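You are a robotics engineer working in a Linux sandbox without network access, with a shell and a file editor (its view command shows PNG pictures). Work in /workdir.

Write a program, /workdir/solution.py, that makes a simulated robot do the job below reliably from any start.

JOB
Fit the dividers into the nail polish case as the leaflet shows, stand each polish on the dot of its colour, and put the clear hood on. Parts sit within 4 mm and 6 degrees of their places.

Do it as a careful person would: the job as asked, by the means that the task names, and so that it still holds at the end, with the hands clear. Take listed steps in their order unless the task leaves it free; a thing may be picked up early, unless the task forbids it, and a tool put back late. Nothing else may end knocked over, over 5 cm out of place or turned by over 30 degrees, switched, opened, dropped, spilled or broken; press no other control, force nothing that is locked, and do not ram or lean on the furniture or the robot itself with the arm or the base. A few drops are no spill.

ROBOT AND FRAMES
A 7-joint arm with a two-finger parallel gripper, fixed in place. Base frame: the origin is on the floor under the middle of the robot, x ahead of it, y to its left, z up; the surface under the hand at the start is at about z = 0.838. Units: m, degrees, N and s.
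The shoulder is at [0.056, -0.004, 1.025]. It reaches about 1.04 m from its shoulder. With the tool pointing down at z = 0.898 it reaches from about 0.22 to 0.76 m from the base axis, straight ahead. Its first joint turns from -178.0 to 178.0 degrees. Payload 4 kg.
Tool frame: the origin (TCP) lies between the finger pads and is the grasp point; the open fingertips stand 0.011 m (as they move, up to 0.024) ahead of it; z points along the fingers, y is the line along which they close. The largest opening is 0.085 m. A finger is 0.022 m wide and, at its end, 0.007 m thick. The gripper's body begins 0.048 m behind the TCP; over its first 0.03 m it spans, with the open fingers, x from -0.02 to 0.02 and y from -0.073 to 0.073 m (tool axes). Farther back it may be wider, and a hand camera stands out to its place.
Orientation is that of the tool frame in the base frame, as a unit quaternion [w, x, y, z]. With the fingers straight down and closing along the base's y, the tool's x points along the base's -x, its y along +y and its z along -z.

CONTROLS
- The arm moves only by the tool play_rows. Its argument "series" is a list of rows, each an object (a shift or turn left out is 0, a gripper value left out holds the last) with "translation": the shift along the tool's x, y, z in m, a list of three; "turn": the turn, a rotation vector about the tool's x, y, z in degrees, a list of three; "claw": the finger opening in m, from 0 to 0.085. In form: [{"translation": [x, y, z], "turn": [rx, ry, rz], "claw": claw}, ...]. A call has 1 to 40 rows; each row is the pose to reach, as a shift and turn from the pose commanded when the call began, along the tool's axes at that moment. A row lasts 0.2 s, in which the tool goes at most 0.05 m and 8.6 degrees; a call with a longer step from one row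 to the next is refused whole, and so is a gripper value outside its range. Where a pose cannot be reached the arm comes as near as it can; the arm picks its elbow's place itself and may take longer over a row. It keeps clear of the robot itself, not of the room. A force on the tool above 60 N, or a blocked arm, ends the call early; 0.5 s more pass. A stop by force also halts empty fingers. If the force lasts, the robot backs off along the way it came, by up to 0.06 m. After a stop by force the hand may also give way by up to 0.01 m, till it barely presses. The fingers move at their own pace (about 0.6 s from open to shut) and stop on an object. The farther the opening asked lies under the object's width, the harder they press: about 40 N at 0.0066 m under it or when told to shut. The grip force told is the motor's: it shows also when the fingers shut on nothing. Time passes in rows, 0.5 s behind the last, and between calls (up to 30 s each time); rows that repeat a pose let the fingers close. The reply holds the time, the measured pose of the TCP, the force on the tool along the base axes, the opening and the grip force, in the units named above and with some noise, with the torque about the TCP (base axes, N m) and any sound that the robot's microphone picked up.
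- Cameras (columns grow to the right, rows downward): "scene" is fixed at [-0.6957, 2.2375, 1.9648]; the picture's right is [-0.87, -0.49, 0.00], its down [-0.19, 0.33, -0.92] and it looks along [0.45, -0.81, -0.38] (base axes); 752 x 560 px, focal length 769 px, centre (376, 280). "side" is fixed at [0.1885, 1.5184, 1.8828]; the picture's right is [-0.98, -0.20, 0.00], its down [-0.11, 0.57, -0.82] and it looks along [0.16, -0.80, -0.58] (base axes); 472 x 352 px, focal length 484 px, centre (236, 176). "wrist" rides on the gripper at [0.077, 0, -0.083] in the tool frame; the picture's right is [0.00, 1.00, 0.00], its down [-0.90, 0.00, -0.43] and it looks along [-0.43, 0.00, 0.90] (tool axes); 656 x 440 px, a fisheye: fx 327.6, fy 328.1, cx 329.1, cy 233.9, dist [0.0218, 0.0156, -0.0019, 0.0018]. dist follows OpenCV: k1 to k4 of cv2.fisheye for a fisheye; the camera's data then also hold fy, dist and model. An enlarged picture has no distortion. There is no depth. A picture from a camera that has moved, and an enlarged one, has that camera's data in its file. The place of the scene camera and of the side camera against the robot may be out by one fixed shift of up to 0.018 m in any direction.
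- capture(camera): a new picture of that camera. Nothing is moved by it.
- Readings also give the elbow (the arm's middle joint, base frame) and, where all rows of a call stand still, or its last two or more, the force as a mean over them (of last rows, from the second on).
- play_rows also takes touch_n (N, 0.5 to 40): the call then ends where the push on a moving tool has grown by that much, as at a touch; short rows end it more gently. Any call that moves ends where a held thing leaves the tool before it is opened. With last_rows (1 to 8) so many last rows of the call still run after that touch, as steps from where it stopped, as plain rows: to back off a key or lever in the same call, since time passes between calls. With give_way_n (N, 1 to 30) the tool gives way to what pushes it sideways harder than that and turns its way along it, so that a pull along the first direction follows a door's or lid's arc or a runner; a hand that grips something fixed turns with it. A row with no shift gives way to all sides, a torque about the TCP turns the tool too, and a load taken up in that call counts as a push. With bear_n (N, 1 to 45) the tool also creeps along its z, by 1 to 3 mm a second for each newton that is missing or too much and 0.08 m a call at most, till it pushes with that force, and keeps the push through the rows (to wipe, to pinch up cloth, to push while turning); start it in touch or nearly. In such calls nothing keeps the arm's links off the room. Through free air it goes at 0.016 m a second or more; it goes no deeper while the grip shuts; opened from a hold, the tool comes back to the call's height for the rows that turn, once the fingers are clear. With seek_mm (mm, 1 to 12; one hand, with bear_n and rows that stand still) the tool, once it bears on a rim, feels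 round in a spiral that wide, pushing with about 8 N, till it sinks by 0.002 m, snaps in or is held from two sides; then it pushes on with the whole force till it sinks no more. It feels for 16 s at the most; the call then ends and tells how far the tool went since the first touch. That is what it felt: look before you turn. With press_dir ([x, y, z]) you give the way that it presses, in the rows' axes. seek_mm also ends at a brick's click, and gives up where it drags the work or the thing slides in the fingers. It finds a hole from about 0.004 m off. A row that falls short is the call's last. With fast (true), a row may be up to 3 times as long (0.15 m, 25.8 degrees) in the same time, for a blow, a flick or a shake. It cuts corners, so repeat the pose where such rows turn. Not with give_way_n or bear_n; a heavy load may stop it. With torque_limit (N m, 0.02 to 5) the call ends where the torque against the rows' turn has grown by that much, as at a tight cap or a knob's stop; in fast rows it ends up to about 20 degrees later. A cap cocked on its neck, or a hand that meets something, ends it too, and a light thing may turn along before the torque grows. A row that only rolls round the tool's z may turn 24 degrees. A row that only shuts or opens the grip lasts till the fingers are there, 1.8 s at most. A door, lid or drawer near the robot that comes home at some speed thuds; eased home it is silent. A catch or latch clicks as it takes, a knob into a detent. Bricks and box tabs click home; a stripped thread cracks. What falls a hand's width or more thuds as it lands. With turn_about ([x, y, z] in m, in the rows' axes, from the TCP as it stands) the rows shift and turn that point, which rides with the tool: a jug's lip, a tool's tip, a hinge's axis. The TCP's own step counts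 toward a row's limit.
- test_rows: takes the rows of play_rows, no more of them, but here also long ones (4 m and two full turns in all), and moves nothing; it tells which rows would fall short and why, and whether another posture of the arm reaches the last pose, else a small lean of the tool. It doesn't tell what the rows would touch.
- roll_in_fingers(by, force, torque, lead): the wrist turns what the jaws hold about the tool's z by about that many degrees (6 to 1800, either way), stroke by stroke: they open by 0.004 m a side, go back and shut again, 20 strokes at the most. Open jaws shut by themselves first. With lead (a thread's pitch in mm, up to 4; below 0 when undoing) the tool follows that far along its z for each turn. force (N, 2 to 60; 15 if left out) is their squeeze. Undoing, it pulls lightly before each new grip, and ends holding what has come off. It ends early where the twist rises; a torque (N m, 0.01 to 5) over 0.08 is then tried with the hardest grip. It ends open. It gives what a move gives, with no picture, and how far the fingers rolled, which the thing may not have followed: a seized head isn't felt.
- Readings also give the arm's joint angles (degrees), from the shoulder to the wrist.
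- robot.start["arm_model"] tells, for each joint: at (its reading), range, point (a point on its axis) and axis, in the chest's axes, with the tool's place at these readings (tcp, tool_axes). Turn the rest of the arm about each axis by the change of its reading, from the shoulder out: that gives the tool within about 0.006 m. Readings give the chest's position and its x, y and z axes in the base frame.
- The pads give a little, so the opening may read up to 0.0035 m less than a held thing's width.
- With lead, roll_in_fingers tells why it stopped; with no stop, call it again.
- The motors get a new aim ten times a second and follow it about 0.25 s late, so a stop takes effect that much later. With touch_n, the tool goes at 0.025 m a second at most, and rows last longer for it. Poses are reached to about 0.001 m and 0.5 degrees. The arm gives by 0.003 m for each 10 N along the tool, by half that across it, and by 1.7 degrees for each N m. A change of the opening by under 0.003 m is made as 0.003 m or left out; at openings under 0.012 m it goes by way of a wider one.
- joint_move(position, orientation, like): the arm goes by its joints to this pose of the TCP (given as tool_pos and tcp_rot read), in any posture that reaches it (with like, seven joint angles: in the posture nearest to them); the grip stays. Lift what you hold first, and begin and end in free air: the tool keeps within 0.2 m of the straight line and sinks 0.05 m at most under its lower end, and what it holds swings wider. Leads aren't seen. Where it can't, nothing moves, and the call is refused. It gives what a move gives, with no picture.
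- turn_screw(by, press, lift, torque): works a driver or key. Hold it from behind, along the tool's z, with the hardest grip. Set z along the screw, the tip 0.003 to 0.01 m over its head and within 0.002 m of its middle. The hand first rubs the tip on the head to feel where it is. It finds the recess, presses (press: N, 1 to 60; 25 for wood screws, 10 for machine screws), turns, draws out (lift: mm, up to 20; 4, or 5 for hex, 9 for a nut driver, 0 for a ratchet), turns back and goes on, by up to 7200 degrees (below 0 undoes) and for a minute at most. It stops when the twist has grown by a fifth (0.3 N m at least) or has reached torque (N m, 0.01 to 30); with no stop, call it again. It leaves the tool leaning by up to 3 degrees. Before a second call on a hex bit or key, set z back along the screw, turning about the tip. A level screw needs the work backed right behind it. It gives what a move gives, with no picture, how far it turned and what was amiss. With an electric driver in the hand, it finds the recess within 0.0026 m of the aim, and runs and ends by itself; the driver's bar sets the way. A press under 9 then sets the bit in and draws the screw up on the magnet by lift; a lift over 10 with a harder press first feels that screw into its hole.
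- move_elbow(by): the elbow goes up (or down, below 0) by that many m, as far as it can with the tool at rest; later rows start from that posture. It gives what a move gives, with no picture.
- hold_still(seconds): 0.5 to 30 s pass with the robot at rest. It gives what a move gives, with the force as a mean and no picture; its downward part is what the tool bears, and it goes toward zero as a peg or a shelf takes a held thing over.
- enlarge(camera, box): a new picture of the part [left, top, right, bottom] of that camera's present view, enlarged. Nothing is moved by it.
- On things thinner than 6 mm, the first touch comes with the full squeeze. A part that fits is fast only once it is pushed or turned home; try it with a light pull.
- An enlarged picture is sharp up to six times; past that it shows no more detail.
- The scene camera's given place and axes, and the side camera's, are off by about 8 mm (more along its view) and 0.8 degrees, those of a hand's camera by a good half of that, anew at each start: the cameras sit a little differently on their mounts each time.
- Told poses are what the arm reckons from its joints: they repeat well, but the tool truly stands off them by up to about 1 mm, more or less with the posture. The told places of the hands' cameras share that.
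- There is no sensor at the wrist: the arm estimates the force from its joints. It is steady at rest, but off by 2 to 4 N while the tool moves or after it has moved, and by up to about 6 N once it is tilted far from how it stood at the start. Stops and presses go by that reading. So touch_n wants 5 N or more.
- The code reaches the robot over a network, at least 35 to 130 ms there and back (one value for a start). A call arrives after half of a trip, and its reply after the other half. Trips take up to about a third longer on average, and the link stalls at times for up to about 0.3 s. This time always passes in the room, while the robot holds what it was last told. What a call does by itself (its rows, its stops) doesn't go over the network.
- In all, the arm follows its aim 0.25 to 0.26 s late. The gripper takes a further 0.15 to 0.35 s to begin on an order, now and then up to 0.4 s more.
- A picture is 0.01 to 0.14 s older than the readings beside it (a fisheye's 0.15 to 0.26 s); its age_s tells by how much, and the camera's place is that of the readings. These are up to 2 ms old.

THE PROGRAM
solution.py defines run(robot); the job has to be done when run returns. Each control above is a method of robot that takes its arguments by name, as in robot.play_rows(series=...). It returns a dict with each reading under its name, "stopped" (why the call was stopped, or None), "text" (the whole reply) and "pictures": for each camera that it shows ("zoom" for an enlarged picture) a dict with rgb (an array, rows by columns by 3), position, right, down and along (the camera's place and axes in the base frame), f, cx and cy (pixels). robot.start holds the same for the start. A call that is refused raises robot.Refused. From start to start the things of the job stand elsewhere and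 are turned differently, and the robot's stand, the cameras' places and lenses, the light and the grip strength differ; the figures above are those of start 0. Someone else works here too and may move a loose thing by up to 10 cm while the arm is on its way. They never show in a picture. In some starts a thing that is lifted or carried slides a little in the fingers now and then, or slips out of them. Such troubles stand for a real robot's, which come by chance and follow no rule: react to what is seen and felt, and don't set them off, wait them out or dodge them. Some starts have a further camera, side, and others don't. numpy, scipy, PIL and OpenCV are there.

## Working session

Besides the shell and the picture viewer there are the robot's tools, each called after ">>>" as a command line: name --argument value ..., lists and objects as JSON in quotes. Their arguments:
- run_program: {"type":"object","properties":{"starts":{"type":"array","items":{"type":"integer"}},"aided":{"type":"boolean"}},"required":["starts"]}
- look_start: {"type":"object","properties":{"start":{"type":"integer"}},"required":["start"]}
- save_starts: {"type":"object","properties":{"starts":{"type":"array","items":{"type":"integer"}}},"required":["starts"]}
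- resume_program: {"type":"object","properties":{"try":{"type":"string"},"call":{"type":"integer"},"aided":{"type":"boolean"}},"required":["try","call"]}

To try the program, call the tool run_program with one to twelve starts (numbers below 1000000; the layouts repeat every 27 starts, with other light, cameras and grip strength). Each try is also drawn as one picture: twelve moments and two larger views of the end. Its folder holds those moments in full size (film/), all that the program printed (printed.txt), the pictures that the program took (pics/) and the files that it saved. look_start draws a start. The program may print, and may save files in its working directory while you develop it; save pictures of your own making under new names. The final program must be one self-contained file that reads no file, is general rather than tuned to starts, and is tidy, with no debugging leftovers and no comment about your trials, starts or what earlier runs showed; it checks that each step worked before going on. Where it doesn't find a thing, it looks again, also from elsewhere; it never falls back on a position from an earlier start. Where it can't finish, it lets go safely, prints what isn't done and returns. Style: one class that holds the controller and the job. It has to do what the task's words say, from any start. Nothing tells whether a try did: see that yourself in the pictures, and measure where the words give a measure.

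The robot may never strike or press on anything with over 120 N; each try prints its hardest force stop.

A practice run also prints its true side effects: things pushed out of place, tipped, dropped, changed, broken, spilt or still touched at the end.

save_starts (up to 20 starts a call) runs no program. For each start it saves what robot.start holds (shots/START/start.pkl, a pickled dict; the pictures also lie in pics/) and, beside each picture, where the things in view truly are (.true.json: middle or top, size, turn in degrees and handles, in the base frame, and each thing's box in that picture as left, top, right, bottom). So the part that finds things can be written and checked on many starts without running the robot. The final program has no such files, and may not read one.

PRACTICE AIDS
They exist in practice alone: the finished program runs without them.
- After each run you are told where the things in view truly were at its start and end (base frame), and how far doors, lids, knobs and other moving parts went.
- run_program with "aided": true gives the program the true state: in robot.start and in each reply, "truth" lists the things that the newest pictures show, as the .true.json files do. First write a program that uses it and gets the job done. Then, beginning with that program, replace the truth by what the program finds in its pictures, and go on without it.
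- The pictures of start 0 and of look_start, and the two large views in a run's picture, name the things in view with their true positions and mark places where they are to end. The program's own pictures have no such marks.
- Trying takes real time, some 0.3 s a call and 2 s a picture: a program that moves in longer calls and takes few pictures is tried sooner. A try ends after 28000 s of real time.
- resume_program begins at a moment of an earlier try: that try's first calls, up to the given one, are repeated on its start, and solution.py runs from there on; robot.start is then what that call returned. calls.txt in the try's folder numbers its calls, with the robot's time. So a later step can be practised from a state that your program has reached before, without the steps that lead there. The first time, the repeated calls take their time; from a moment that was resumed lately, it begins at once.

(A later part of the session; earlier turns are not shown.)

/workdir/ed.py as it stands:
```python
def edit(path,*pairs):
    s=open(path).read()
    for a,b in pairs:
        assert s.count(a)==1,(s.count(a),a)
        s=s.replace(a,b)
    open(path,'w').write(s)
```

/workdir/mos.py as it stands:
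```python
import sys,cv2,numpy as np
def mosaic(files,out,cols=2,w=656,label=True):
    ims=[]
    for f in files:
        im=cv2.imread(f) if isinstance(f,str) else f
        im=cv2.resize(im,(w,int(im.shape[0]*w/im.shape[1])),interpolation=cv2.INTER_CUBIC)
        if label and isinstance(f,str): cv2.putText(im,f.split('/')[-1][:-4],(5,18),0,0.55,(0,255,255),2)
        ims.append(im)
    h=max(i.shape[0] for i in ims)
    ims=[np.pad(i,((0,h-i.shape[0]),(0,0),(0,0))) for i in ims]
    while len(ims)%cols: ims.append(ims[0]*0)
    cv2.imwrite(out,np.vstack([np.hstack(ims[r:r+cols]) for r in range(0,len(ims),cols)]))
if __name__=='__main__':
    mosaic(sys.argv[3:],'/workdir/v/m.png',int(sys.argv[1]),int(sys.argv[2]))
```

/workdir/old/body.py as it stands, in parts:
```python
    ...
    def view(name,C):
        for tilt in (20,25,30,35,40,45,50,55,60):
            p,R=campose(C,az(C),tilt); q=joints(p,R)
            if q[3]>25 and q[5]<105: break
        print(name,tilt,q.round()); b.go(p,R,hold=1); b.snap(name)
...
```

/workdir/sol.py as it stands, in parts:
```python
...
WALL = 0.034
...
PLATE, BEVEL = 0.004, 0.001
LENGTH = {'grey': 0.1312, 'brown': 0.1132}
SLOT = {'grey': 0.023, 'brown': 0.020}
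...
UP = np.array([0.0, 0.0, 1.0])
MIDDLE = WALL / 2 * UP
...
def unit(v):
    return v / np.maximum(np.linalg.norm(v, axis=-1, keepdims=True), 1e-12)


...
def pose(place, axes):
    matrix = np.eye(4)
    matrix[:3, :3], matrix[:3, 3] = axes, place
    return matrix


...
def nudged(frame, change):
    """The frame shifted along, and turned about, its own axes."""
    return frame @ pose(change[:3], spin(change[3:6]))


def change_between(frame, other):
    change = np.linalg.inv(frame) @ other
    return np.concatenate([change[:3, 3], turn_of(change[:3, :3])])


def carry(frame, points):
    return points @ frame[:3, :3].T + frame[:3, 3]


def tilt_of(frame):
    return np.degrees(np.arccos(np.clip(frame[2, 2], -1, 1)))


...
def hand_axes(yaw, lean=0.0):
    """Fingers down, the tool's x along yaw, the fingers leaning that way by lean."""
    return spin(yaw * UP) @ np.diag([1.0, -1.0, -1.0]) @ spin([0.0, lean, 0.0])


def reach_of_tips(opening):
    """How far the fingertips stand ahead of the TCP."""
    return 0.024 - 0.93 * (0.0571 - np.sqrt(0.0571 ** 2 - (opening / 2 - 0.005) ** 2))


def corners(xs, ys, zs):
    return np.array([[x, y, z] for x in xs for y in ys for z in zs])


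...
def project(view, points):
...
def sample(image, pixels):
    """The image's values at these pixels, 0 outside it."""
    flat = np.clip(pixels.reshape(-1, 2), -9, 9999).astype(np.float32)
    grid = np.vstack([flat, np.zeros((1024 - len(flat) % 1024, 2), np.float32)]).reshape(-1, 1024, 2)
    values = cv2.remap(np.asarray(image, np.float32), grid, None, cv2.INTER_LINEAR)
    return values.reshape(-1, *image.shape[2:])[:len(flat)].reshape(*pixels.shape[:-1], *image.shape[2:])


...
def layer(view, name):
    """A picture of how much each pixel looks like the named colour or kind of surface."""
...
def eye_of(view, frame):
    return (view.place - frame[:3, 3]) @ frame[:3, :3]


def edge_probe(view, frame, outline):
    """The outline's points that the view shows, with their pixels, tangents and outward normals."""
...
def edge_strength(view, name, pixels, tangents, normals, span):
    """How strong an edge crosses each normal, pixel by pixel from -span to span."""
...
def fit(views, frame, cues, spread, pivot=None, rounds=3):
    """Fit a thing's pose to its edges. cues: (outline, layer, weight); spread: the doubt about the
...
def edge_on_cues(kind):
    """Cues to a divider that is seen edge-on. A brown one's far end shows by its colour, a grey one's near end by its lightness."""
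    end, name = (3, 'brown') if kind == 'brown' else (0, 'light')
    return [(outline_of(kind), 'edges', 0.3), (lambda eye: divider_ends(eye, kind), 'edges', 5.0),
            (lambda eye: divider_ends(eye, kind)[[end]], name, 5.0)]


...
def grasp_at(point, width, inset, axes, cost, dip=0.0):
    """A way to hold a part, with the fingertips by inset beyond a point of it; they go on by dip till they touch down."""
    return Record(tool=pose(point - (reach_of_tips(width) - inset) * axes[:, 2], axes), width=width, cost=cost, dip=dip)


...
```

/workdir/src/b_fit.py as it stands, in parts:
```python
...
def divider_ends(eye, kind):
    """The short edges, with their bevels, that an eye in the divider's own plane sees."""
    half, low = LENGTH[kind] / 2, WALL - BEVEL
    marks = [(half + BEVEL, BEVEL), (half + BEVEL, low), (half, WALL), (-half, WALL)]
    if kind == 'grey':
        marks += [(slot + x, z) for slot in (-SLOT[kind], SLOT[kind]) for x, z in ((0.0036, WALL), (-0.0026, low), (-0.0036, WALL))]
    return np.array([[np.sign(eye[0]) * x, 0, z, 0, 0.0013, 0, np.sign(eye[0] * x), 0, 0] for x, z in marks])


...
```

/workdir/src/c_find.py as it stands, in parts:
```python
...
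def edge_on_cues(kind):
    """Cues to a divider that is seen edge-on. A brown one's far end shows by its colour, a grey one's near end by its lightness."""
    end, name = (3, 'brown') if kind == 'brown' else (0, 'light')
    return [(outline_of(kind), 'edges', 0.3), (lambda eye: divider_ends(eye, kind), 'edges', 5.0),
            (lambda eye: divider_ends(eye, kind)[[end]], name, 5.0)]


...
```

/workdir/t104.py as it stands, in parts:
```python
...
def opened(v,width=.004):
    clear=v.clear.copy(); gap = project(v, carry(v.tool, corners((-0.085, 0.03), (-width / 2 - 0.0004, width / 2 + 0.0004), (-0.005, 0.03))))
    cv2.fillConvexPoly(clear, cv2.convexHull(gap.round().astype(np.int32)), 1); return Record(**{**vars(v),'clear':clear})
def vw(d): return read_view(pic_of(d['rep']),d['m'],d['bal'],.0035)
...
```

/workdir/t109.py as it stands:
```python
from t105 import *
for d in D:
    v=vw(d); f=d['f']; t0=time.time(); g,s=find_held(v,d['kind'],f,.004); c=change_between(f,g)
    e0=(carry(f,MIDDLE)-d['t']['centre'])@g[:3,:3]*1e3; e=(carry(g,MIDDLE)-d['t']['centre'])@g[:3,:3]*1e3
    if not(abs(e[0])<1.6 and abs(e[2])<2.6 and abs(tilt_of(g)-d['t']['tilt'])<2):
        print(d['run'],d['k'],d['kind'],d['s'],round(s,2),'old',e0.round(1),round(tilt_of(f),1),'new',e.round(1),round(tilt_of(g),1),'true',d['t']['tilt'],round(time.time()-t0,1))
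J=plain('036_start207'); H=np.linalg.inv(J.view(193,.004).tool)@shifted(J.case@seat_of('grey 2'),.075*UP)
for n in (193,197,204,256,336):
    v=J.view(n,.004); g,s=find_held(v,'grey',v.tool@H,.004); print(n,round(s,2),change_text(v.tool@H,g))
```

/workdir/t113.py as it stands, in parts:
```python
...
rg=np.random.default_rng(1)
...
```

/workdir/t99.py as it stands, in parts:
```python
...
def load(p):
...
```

```bash
cd /workdir && cat t103.py t104.py; ls -la v/inhand.pk; free -m
```

```text
# dataset of in-hand divider views
from dev import *
import re
def parse(l):
    m=re.search(r'\[\s*([-\d.]+)\s+([-\d.]+)\s+([-\d.]+)\s*\] yaw (\S+) tilt \[\s*([-\d.]+)\s+([-\d.]+)\s*\]\s*$',l); v=list(map(float,m.groups()))
    return pose(np.array(v[:3])/1e3,spin(np.radians([v[4],v[5],0]))@spin(np.radians(v[3])*UP))
D=[]
for run in sorted(os.path.basename(p) for p in glob.glob('runs/03[45]_*')):
    J=job(run)
    for l in open(f'runs/{run}/log.txt'):
        m=re.match(r'\[(\d+)\] in hand (grey|brown) \d (\S+)',l)
        if not m: continue
        k=int(m.group(1))
        if J.R[k-1][2].get('grip_width',0)>.01: continue
        f=parse(l); T=[t for t in J.R[k][2]['truth'] if m.group(2) in t['name']]
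        if not T: continue
        t=min(T,key=lambda t:np.linalg.norm(carry(f,MIDDLE)-t['centre']))
        D.append(dict(run=run,k=k,kind=m.group(2),f=f,s=float(m.group(3)),t=t,rep={'pictures':J.R[k][2]['pictures']},m=J.m,bal=J.bal))
pickle.dump(D,open('v/inhand.pk','wb'))
for d in D:
    e=(carry(d['f'],MIDDLE)-d['t']['centre'])@d['f'][:3,:3]*1e3
    if abs(e[2])>2.5 or d['t']['tilt']>1 or tilt_of(d['f'])>1.5: print(d['run'],d['k'],d['kind'],d['s'],e.round(1),round(tilt_of(d['f']),1),d['t']['tilt'])
print(len(D))
from dev import *
D=pickle.load(open('v/inhand.pk','rb'))
def opened(v,width=.004):
    clear=v.clear.copy(); gap = project(v, carry(v.tool, corners((-0.085, 0.03), (-width / 2 - 0.0004, width / 2 + 0.0004), (-0.005, 0.03))))
    cv2.fillConvexPoly(clear, cv2.convexHull(gap.round().astype(np.int32)), 1); return Record(**{**vars(v),'clear':clear})
def vw(d): return read_view(pic_of(d['rep']),d['m'],d['bal'],.0035)
if __name__=='__main__':
  ims=[]
  for d in D:
    if (d['run'][-3:],d['k']) in [('196',184),('196',221),('194',217),('192',147),('192',416),('192',440),('182',224),('190',295),('192',618)]:
        v=vw(d); f=d['f']; g=shifted(f,d['t']['centre']-carry(f,MIDDLE)); im=cv2.convertScaleAbs(np.sqrt(big(v,2)*255.))
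        ol=lambda e:divider_ends(e,d['kind'])
        draw(im,opened(v,.03),nudged(f,[0,.005,0,0,0,0]),ol,(0,0,255),2); draw(im,opened(v,.03),nudged(g,[0,-.005,0,0,0,0]),ol,(0,255,0),2)
        c=int(project(v,v.tool[:3,3])[0]*2); im=im[:,c-90:c+90].copy(); cv2.putText(im,d['run'][-3:]+' %d'%d['k'],(5,30),0,.9,(0,0,255),2); ims.append(im)
  cv2.imwrite('v/m.png',np.hstack(ims))
-rw-r--r-- 1 agent agent 76117378 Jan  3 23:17 v/inhand.pk
               total        used        free      shared  buff/cache   available
Mem:            3984         365        3526          13         339        3619
Swap:              0           0           0
```

```bash
cd /workdir && sed "s#03\[45\]_#037_#; s#v/inhand.pk#v/inhand2.pk#" t103.py > t114.py && OMP_NUM_THREADS=1 python3 t114.py; cat > t115.py <<'E'
from dev import *
from t104 import opened,vw,D as D1
D2=pickle.load(open('v/inhand2.pk','rb'))
def good(d):
    e=(carry(d['f'],MIDDLE)-d['t']['centre'])@d['f'][:3,:3]*1e3
    return abs(e[2])<2 and abs(e[0])<1.5 and d['t']['tilt']<=1 and tilt_of(d['f'])<1.2
def slid2(view, kind, frame, pivot, pen=.12, mf=0, sat=.05, xs=.0008):
    sides, *ends = edge_on_cues(kind)
    frame, _ = fit([view], frame, [sides], [0.01, 0.3, 0.01, 0.2, 0.01, 0.3], pivot)
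    x, z, swing = GRID
    merit = -pen * np.log1p((x / xs) ** 2 + (z / 0.003) ** 2 + (swing / 0.02) ** 2)
    places, turns = carry(pivot, np.column_stack([x, 0 * x, z])), Rotation.from_rotvec(np.outer(swing, pivot[:3, 1]))
    for outline, name, _ in ends:
        for point, tangent, out in outline(eye_of(view, frame)).reshape(-1, 3, 1, 3):
            pixel, ahead, outside = project(view, carry(frame, np.stack([point, point + tangent, point + 0.001 * out])))
            normal = unit(outside - pixel)
            strength = edge_strength(view, name, pixel, ahead - pixel, normal, 120)[0]
            if mf: strength=ndimage.maximum_filter1d(strength,mf)
            pixels = project(view, places + turns.apply(carry(frame, point[0]) - pivot[:3, 3]))
            borne = np.interp((pixels - pixel) @ normal[0], np.arange(-120, 121), strength / (strength + sat))
            merit += np.where(sample(view.clear, pixels) > 0.99, borne, 0.4)
    k = np.argmax(merit)
    return nudged(pivot, [x[k], 0, z[k], 0, swing[k], 0]) @ np.linalg.inv(pivot) @ frame
GRID=corners(np.arange(-28, 29) * 0.00025, np.arange(-36, 21) * 0.0005, np.radians(np.arange(-28, 29) * 0.5)).T
def piv(v):
    across=v.tool[:3,1]; ahead=unit(np.cross(across,UP))
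    return pose(carry(v.tool,(reach_of_tips(PLATE)-.01)*UP),np.column_stack([ahead,across,np.cross(ahead,across)]))
if __name__=='__main__':
    d=[d for d in D2 if d['run'][-3:]=='217' and d['k']==72][0]; v=opened(vw(d))
    f=v.tool@np.linalg.inv(grasp_at((WALL-.008)*UP,PLATE,.014,hand_axes(0,0),0).tool)
    for c in ([-.2,.2,-1,0,.1,0],[7.3,.2,4.6,0,-3.8,0]):
        g=nudged(f,np.array(c)*np.repeat([1e-3,np.pi/180],3)); print(c)
        for outline,name,_ in edge_on_cues('grey')[1:]:
            _,px,t,n=edge_probe(v,g,outline); s=edge_strength(v,name,px,t,n,6)
            for p,r in zip(px,s): print('  ',name,p.round(),(r*100).round().astype(int))
E
OMP_NUM_THREADS=1 python3 t115.py
```

```text
037_start213 342 brown 0.7392 [ 0.3  0.7 -1.6] 1.2 2
037_start213 345 brown 0.8616 [ 0.2  0.9 -0.7] 0.2 2
037_start217 72 grey 0.707 [ 7.  -0.1  4.7] 3.9 0
037_start217 75 grey 0.8432 [-0.1  0.2 -0.1] 4.2 4
70
[-0.2, 0.2, -1, 0, 0.1, 0]
   edges [323.  85.] [ 1  1  1  3 12 30 38 23  5  1  1  1  1]
   edges [324. 107.] [1 1 1 2 4 6 4 2 1 1 1 1 1]
   edges [325. 116.] [1 1 0 1 1 1 1 1 1 1 1 1 3]
   edges [323. 541.] [ 1  1  1  2 22 63 85 49  9  4  2  5  3]
   edges [323. 557.] [ 1  2  4  5  5 10 11  7  4  4  2  4 19]
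   edges [323. 564.] [ 5  4  3  2 10 40 77 73 33  6  1  1  1]
   edges [324. 354.] [ 0  1  2  2  1  2  9 17 16  7  2  1  1]
   edges [324. 380.] [ 1  2  2  1  1  6 17 19  8  2  2  1  1]
   edges [324. 388.] [ 3  3  3 10 18 15  6  1  1  2  2  1  1]
   light [323.  85.] [ 1  1  0  2 12 27 34 21  5  0  0  0  0]
[7.3, 0.2, 4.6, 0, -3.8, 0]
   edges [323.  45.] [10  7  5  4  7 12 15 17 19 23 25 22 14]
   edges [326.  74.] [1 1 1 2 2 1 2 1 1 1 1 1 1]
   edges [326.  84.] [ 1  1  2  6 19 31 23  6  1  1  1  1  2]
   edges [323. 542.] [ 1  1  2 17 52 78 58 18  4  1  4  3  2]
   edges [323. 556.] [ 2  0  2  4  5  7 10  9  5  4  3  2 10]
   edges [323. 564.] [ 6  4  3  2  7 26 70 81 42  9  1  1  1]
   edges [324. 352.] [ 3  4  3  1  5 13 19 15  6  1  1  1  1]
   edges [324. 380.] [ 1  1  1  1  2  8 16 14  6  1  2  1  1]
   edges [324. 389.] [ 3  4  3  6 14 18 12  3  0  1  1  1  1]
   light [323.  45.] [10  8  5  5  8 12 15 17 19 23 25 22 16]
```

```bash
cd /workdir && cat > t116.py <<'E'
from t115 import *
# typical strength of each mark in good views
for nm,DD in (('old',D1),('new',D2)):
  for kind in LENGTH:
    A=[]
    for d in DD:
        if d['kind']!=kind or not good(d): continue
        v=opened(vw(d)); row=[]
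        for outline,name,_ in edge_on_cues(kind)[1:]:
            for point,tangent,out in outline(eye_of(v,d['f'])).reshape(-1,3,1,3):
                pixel,ahead,outside=project(v,carry(d['f'],np.stack([point,point+tangent,point+.001*out])))
                row.append(edge_strength(v,name,pixel,ahead-pixel,unit(outside-pixel),2).max())
        across=cv2.dilate(np.linalg.norm(cv2.Sobel(layer(v,'edges'),-1,1,0),axis=-1)/4,np.ones((1,5)))
        s=np.sign(eye_of(v,d['f'])[0])
        row+=list(sample(across,project(v,carry(d['f'],corners((s*(LENGTH[kind]/2+.001),),(-.002,.002),(.008,-.008))))))
        A.append(row)
    print(nm,kind,len(A)); print((np.percentile(A,[5,25,50,75,95],axis=0)*100).round().astype(int))
E
OMP_NUM_THREADS=1 python3 t116.py
```

```text
old grey 30
[[  3   2   1   0  19   4  29   8   5   9   0   3   6   5   3]
 [ 69   5   1  25  39   8  43  18  13  12  60  26  15  33  13]
 [ 90   5   6  57  63  15  53  24  18  19  85  79  49  92  54]
 [115   9  11 111  69  35  61  29  22  27 107 104  94 124 110]
 [151  31  28 133  93  51  80  52  26  43 139 154 131 157 136]]
old brown 57
[[15 28 24 40 60  2  2  2  1]
 [19 31 28 45 73 10  2  3  2]
 [22 36 35 51 81 27  2 33  2]
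 [26 43 44 60 94 36  3 42  3]
 [35 55 50 69 99 49 11 53  6]]
new grey 17
[[ 26   3   0   0  32   5  34  13  17   5  25  13   2  16   2]
 [ 36   5   1   6  60  10  53  21  19   8  32  27   2  32   3]
 [ 40   5   1  25  71  13  57  28  21  12  37  38   3  43   4]
 [ 45   6   2  40  82  17  69  31  22  14  43  46   4  45   5]
 [121   7   8 116  91  40  81  39  23  23 115 126   7 108  17]]
new brown 47
[[ 14  25  31  47  76  17   2  24   2]
 [ 19  28  33  52  81  20   3  41   3]
 [ 25  29  35  54  85  23  17 102  11]
 [ 30  33  38  56  92  34  36 112  27]
 [ 38  38  45  60  96  65  41 119  71]]
```

```bash
cd /workdir && cat > t117.py <<'E'
from t115 import *
old_ends=sol.divider_ends
def ends_b(eye,kind):
    e=old_ends(eye,kind); return np.delete(e,2,0) if kind=='grey' else e
def slid3(view, kind, frame, pivot, pen=.12, mf=0, sat=.05, lat=0):
    sides, *ends = edge_on_cues(kind)
    frame, _ = fit([view], frame, [sides], [0.01, 0.3, 0.01, 0.2, 0.01, 0.3], pivot)
    x, z, swing = GRID
    merit = -pen * np.log1p((x / .0008) ** 2 + (z / 0.003) ** 2 + (swing / 0.02) ** 2)
    places, turns = carry(pivot, np.column_stack([x, 0 * x, z])), Rotation.from_rotvec(np.outer(swing, pivot[:3, 1]))
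    for outline, name, _ in ends:
        for point, tangent, out in outline(eye_of(view, frame)).reshape(-1, 3, 1, 3):
            pixel, ahead, outside = project(view, carry(frame, np.stack([point, point + tangent, point + 0.001 * out])))
            normal = unit(outside - pixel)
            strength = edge_strength(view, name, pixel, ahead - pixel, normal, 120)[0]
            if mf: strength=ndimage.maximum_filter1d(strength,mf)
            pixels = project(view, places + turns.apply(carry(frame, point[0]) - pivot[:3, 3]))
            borne = np.interp((pixels - pixel) @ normal[0], np.arange(-120, 121), strength / (strength + sat))
            merit += np.where(sample(view.clear, pixels) > 0.99, borne, 0.4)
    if lat and kind=='grey':
        across=cv2.dilate(np.linalg.norm(cv2.Sobel(layer(view,'edges'),-1,1,0),axis=-1)/4,np.ones((1,5)))
        for point in carry(frame,corners((np.sign(eye_of(view,frame)[0])*(LENGTH[kind]/2+.001),),(-.002,.002),(.008,))):
            s=sample(across,project(view, places + turns.apply(point - pivot[:3, 3]))); merit+=lat*s/(s+.08)
    k = np.argmax(merit)
    return nudged(pivot, [x[k], 0, z[k], 0, swing[k], 0]) @ np.linalg.inv(pivot) @ frame
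VAR={'0':(old_ends,{}),'1':(ends_b,{}),'2':(ends_b,dict(lat=.5)),'3':(ends_b,dict(mf=3)),'4':(ends_b,dict(lat=.5,mf=3))}
P=[(0,0,0),(0,4,0),(0,3,3.5),(0,8,-3)]
for name in sys.argv[1:]:
    sol.divider_ends,kw=VAR[name]; rg=np.random.default_rng(0); t0=time.time()
    def go(v,kind,f): 
        p=piv(v); return fit([v],slid3(v,kind,f,p,**kw),edge_on_cues(kind),[0.4, 0.3, 1, 0.2, 0.5, 0.3],p)
    for nm,DD in (('old',D1),('new',D2)):
        S=np.zeros(len(P),int); N=0; hard=[]
        for d in DD:
            if d['kind']!='grey': continue
            v=opened(vw(d)); f=d['f']
            if d['run'][-3:]=='217' and d['k'] in (72,75): f=nudged(v.tool@np.linalg.inv(grasp_at((WALL-.008)*UP,PLATE,.014,hand_axes(0,0),0).tool),[-.0002,.0002,-.001,0,0,0])
            elif not good(d):
                g,s=go(v,d['kind'],f); e=(carry(g,MIDDLE)-d['t']['centre'])@g[:3,:3]*1e3
                hard.append(abs(e[0])<1.6 and abs(e[2])<2.6 and abs(tilt_of(g)-d['t']['tilt'])<2); continue
            for rep in range(1+(nm=='new')):
              N+=1
              for i,(x,z,a) in enumerate(P):
                pv=pose(.024*UP,np.eye(3)); prior=nudged(f@pv,[x/1e3,0,z/1e3,0,np.radians(a),0]+rg.standard_normal(6)*[.0005,0,.0005,0,.005,0])@np.linalg.inv(pv)
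                g,s=go(v,d['kind'],prior); c=change_between(f,g)
                S[i]+=abs(c[0])<.001 and abs(c[2])<.0025 and abs(c[4])<np.radians(1.5)
        print(name,nm,N,S,''.join('+' if h else '-' for h in hard),round(time.time()-t0),flush=True)
E
export OMP_NUM_THREADS=1; (python3 t117.py 0 2 4 > v/a.txt &  python3 t117.py 1 3 > v/b.txt; wait); cat v/a.txt v/b.txt
```

```text
0 old 30 [25 27 24 22] ++-+++ 22
0 new 38 [36 36 32 33]  47
2 old 30 [27 26 24 27] ++-+++ 25
2 new 38 [37 38 36 37]  53
4 old 30 [27 27 26 25] ++-+++ 23
4 new 38 [37 38 37 37]  49
1 old 30 [27 26 25 26] ++-+++ 21
1 new 38 [38 38 38 38]  45
3 old 30 [27 27 23 24] ++-+++ 21
3 new 38 [38 38 37 38]  45
```

```bash
cd /workdir && cat > e1.py <<'E'
from ed import edit
edit('src/b_fit.py',
("""    marks = [(half + BEVEL, BEVEL), (half + BEVEL, low), (half, WALL), (-half, WALL)]
    if kind == 'grey':
        marks += [(slot + x, z) for slot in (-SLOT[kind], SLOT[kind]) for x, z in ((0.0036, WALL), (-0.0026, low), (-0.0036, WALL))]
""","""    marks = [(half + BEVEL, BEVEL), (half + BEVEL, low), (-half, WALL)]
    if kind == 'grey':
        marks += [(slot + x, z) for slot in (-SLOT[kind], SLOT[kind]) for x, z in ((0.0036, WALL), (-0.0026, low), (-0.0036, WALL))]
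    else:
        marks.append((half, WALL))
"""))
edit('src/c_find.py',("(3, 'brown') if","(2, 'brown') if"))
E
python3 e1.py; OMP_NUM_THREADS=1 python3 t109.py; cat mk.py; cat rec.py
```

```text
034_start190 295 brown 0.788 0.82 old [-0.4  0.8 -1.1] 0.9 new [-0.4  1.  -1. ] 1.0 true 3 0.2
034_start192 161 grey 0.3197 0.55 old [-4.1 -0.2 -5.5] 2.3 new [ 3.  -0.3 -3.6] 1.3 true 12 0.2
034_start192 426 brown 0.4863 0.61 old [ 2.9 -0.5 10.6] 0.9 new [ 8.5 -0.5  8.3] 8.7 true 2 0.2
034_start192 440 brown 0.6027 0.68 old [ 3.6 -0.5 11.6] 1.1 new [ 7.5 -0.6  7.8] 7.4 true 1 0.2
034_start192 487 brown 0.5122 0.77 old [ 1.2 -0.3  3.8] 0.5 new [-0.7 -0.6 -2.6] 6.6 true 5 0.2
034_start192 718 brown 0.7868 0.88 old [-1.7 -0.7 -0.5] 0.3 new [-1.6 -1.  -0.5] 0.3 true 0 0.2
035_start196 221 brown 0.7298 0.83 old [ 0.3 -0.8 -9.4] 0.7 new [ 4.2 -0.9 -2.5] 5.1 true 0 0.2
035_start196 242 brown 0.7709 0.88 old [-1.1 -0.5 -6. ] 0.6 new [-1.1 -0.5 -2.6] 0.6 true 0 0.2
035_start201 86 grey 0.7247 0.7 old [ 0.2  0.3 -1. ] 0.4 new [1.9 0.4 0.9] 1.3 true 0 0.2
035_start201 107 grey 0.7288 0.81 old [ 0.5 -0.1 -0.6] 0.5 new [ 1.9 -0.   1.4] 5.3 true 0 0.3
193 0.77 d[ 1.1 -0.1 -1.8] r[-0.  -3.9  0.1]
197 0.78 d[ 4.4 -0.2  1.3] r[-0.  -5.7 -0. ]
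204 0.78 d[ 0.9 -0.1 -1.9] r[-0.  -3.8  0.1]
256 0.82 d[ 1.  -0.2 -1.9] r[-0.  -3.6  0. ]
336 0.76 d[-0.4 -0.2 -0.7] r[0.  0.2 0.1]
"""python3 mk.py [--final] [extra files]: build solution.py. Lines ending in #D are for development only."""
import glob,sys,re
final='--final' in sys.argv
src=''.join(open(f).read() for f in sorted(glob.glob('/workdir/src/*.py')))
if final:
    src=''.join(l for l in src.splitlines(True) if not l.rstrip().endswith('#D'))
else:
    src+=open('/workdir/rec.py').read()+''.join(open(f).read() for f in sys.argv[1:])
open('/workdir/solution.py','w').write(src)


# ---- development only
import pickle, time
_log = None
def fmt(f): return '%s yaw %.1f tilt %s'%((f[:3,3]*1e3).round(1),np.degrees(azimuth(f[:3,0])),np.degrees(np.cross(UP,f[:3,2])[:2]).round(1))
def note(*a):
    global _log
    if _log is None: _log=open('log.txt','w')
    print('[%d]'%Rec.n,*[fmt(x) if isinstance(x,np.ndarray) and x.shape==(4,4) else round(float(x),4) if isinstance(x,(float,np.floating)) else x for x in a],file=_log,flush=True)
def change_text(a,b):
    c=change_between(a,b); return 'd%s r%s'%((c[:3]*1e3).round(1),np.degrees(c[3:]).round(1))
def plan_text(p,th):
    t=th[p.name]@p.pick@p.grasp.tool; g=p.goal@p.put@p.grasp.tool
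    ti=lambda t:np.degrees(np.arccos(min(1,-t[2,2])))
    return 'm%.1f e%.2f w%d lean %d>%d q7 %d>%d'%(p.merit,p.ease,p.grasp.width*1e3,round(ti(t)),round(ti(g)),joints_for(t)[6],joints_for(g)[6])
def dump(name,x): pickle.dump(x,open(name,'wb'))
class Rec:
    n=0
    def __init__(s,robot):
        s.r=robot; s.start=robot.start; s.Refused=robot.Refused; s.f=open('rec.pk','wb'); s.part=0; s.save('start',{},robot.start)
    def save(s,name,kw,rep):
        rep=dict(rep)
        if rep.get('pictures'):
            rep['pictures']={k:{**p,'rgb':cv2.imencode('.png',p['rgb'])[1]} for k,p in rep['pictures'].items() if k in('wrist','zoom')}
        pickle.dump((name,kw,rep),s.f); s.f.flush()
        if s.f.tell()>30e6: s.part+=1; s.f=open('rec%02d.pk'%s.part,'wb')
    def __getattr__(s,name):
        def call(**kw):
            rep=getattr(s.r,name)(**kw); Rec.n+=1; s.save(name,kw,rep); return rep
        return call
def run(robot):  # dev
    np.set_printoptions(suppress=True,linewidth=200)
    Fitter(Rec(robot)).work()
```

```bash
cd /workdir && cat > t118.py <<'E'
import t105, sol, numpy as np
new=sol.divider_ends
def old(eye,kind):
    e=new(eye,kind)
    if kind=='grey':
        x=e[2].copy(); x[0]*=-1; x[6]*=-1; e=np.vstack([e,x])
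    return e
sol.divider_ends=old
exec(open('t109.py').read())
E
OMP_NUM_THREADS=1 python3 t118.py
```

```text
034_start190 295 brown 0.788 0.82 old [-0.4  0.8 -1.1] 0.9 new [-0.4  1.  -1. ] 1.0 true 3 0.2
034_start192 161 grey 0.3197 0.53 old [-4.1 -0.2 -5.5] 2.3 new [ 3.  -0.3 -3.6] 1.3 true 12 0.2
034_start192 426 brown 0.4863 0.61 old [ 2.9 -0.5 10.6] 0.9 new [ 8.5 -0.5  8.3] 8.7 true 2 0.2
034_start192 440 brown 0.6027 0.68 old [ 3.6 -0.5 11.6] 1.1 new [ 7.5 -0.6  7.8] 7.4 true 1 0.2
034_start192 487 brown 0.5122 0.77 old [ 1.2 -0.3  3.8] 0.5 new [-0.7 -0.6 -2.6] 6.6 true 5 0.2
034_start192 718 brown 0.7868 0.88 old [-1.7 -0.7 -0.5] 0.3 new [-1.6 -1.  -0.5] 0.3 true 0 0.2
035_start196 221 brown 0.7298 0.83 old [ 0.3 -0.8 -9.4] 0.7 new [ 4.2 -0.9 -2.5] 5.1 true 0 0.2
035_start196 242 brown 0.7709 0.88 old [-1.1 -0.5 -6. ] 0.6 new [-1.1 -0.5 -2.6] 0.6 true 0 0.2
035_start201 86 grey 0.7247 0.65 old [ 0.2  0.3 -1. ] 0.4 new [1.9 0.4 0.9] 1.3 true 0 0.3
035_start201 107 grey 0.7288 0.76 old [ 0.5 -0.1 -0.6] 0.5 new [ 2.4 -0.   1.6] 3.4 true 0 0.3
193 0.73 d[ 1.1 -0.1 -1.7] r[-0.  -3.9  0.1]
197 0.73 d[ 4.4 -0.2  1.3] r[-0.  -5.7 -0. ]
204 0.72 d[ 4.8 -0.2  1.7] r[-0.  -6.1  0. ]
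256 0.78 d[ 1.1 -0.2 -1.8] r[-0.  -3.6  0. ]
336 0.71 d[-0.5 -0.2 -0.8] r[0.  0.2 0.1]
```

```bash
cd /workdir && python3 mk.py && cp solution.py v/sol_038.py && python3 -c "import solution"
```

```text
(no output)
```

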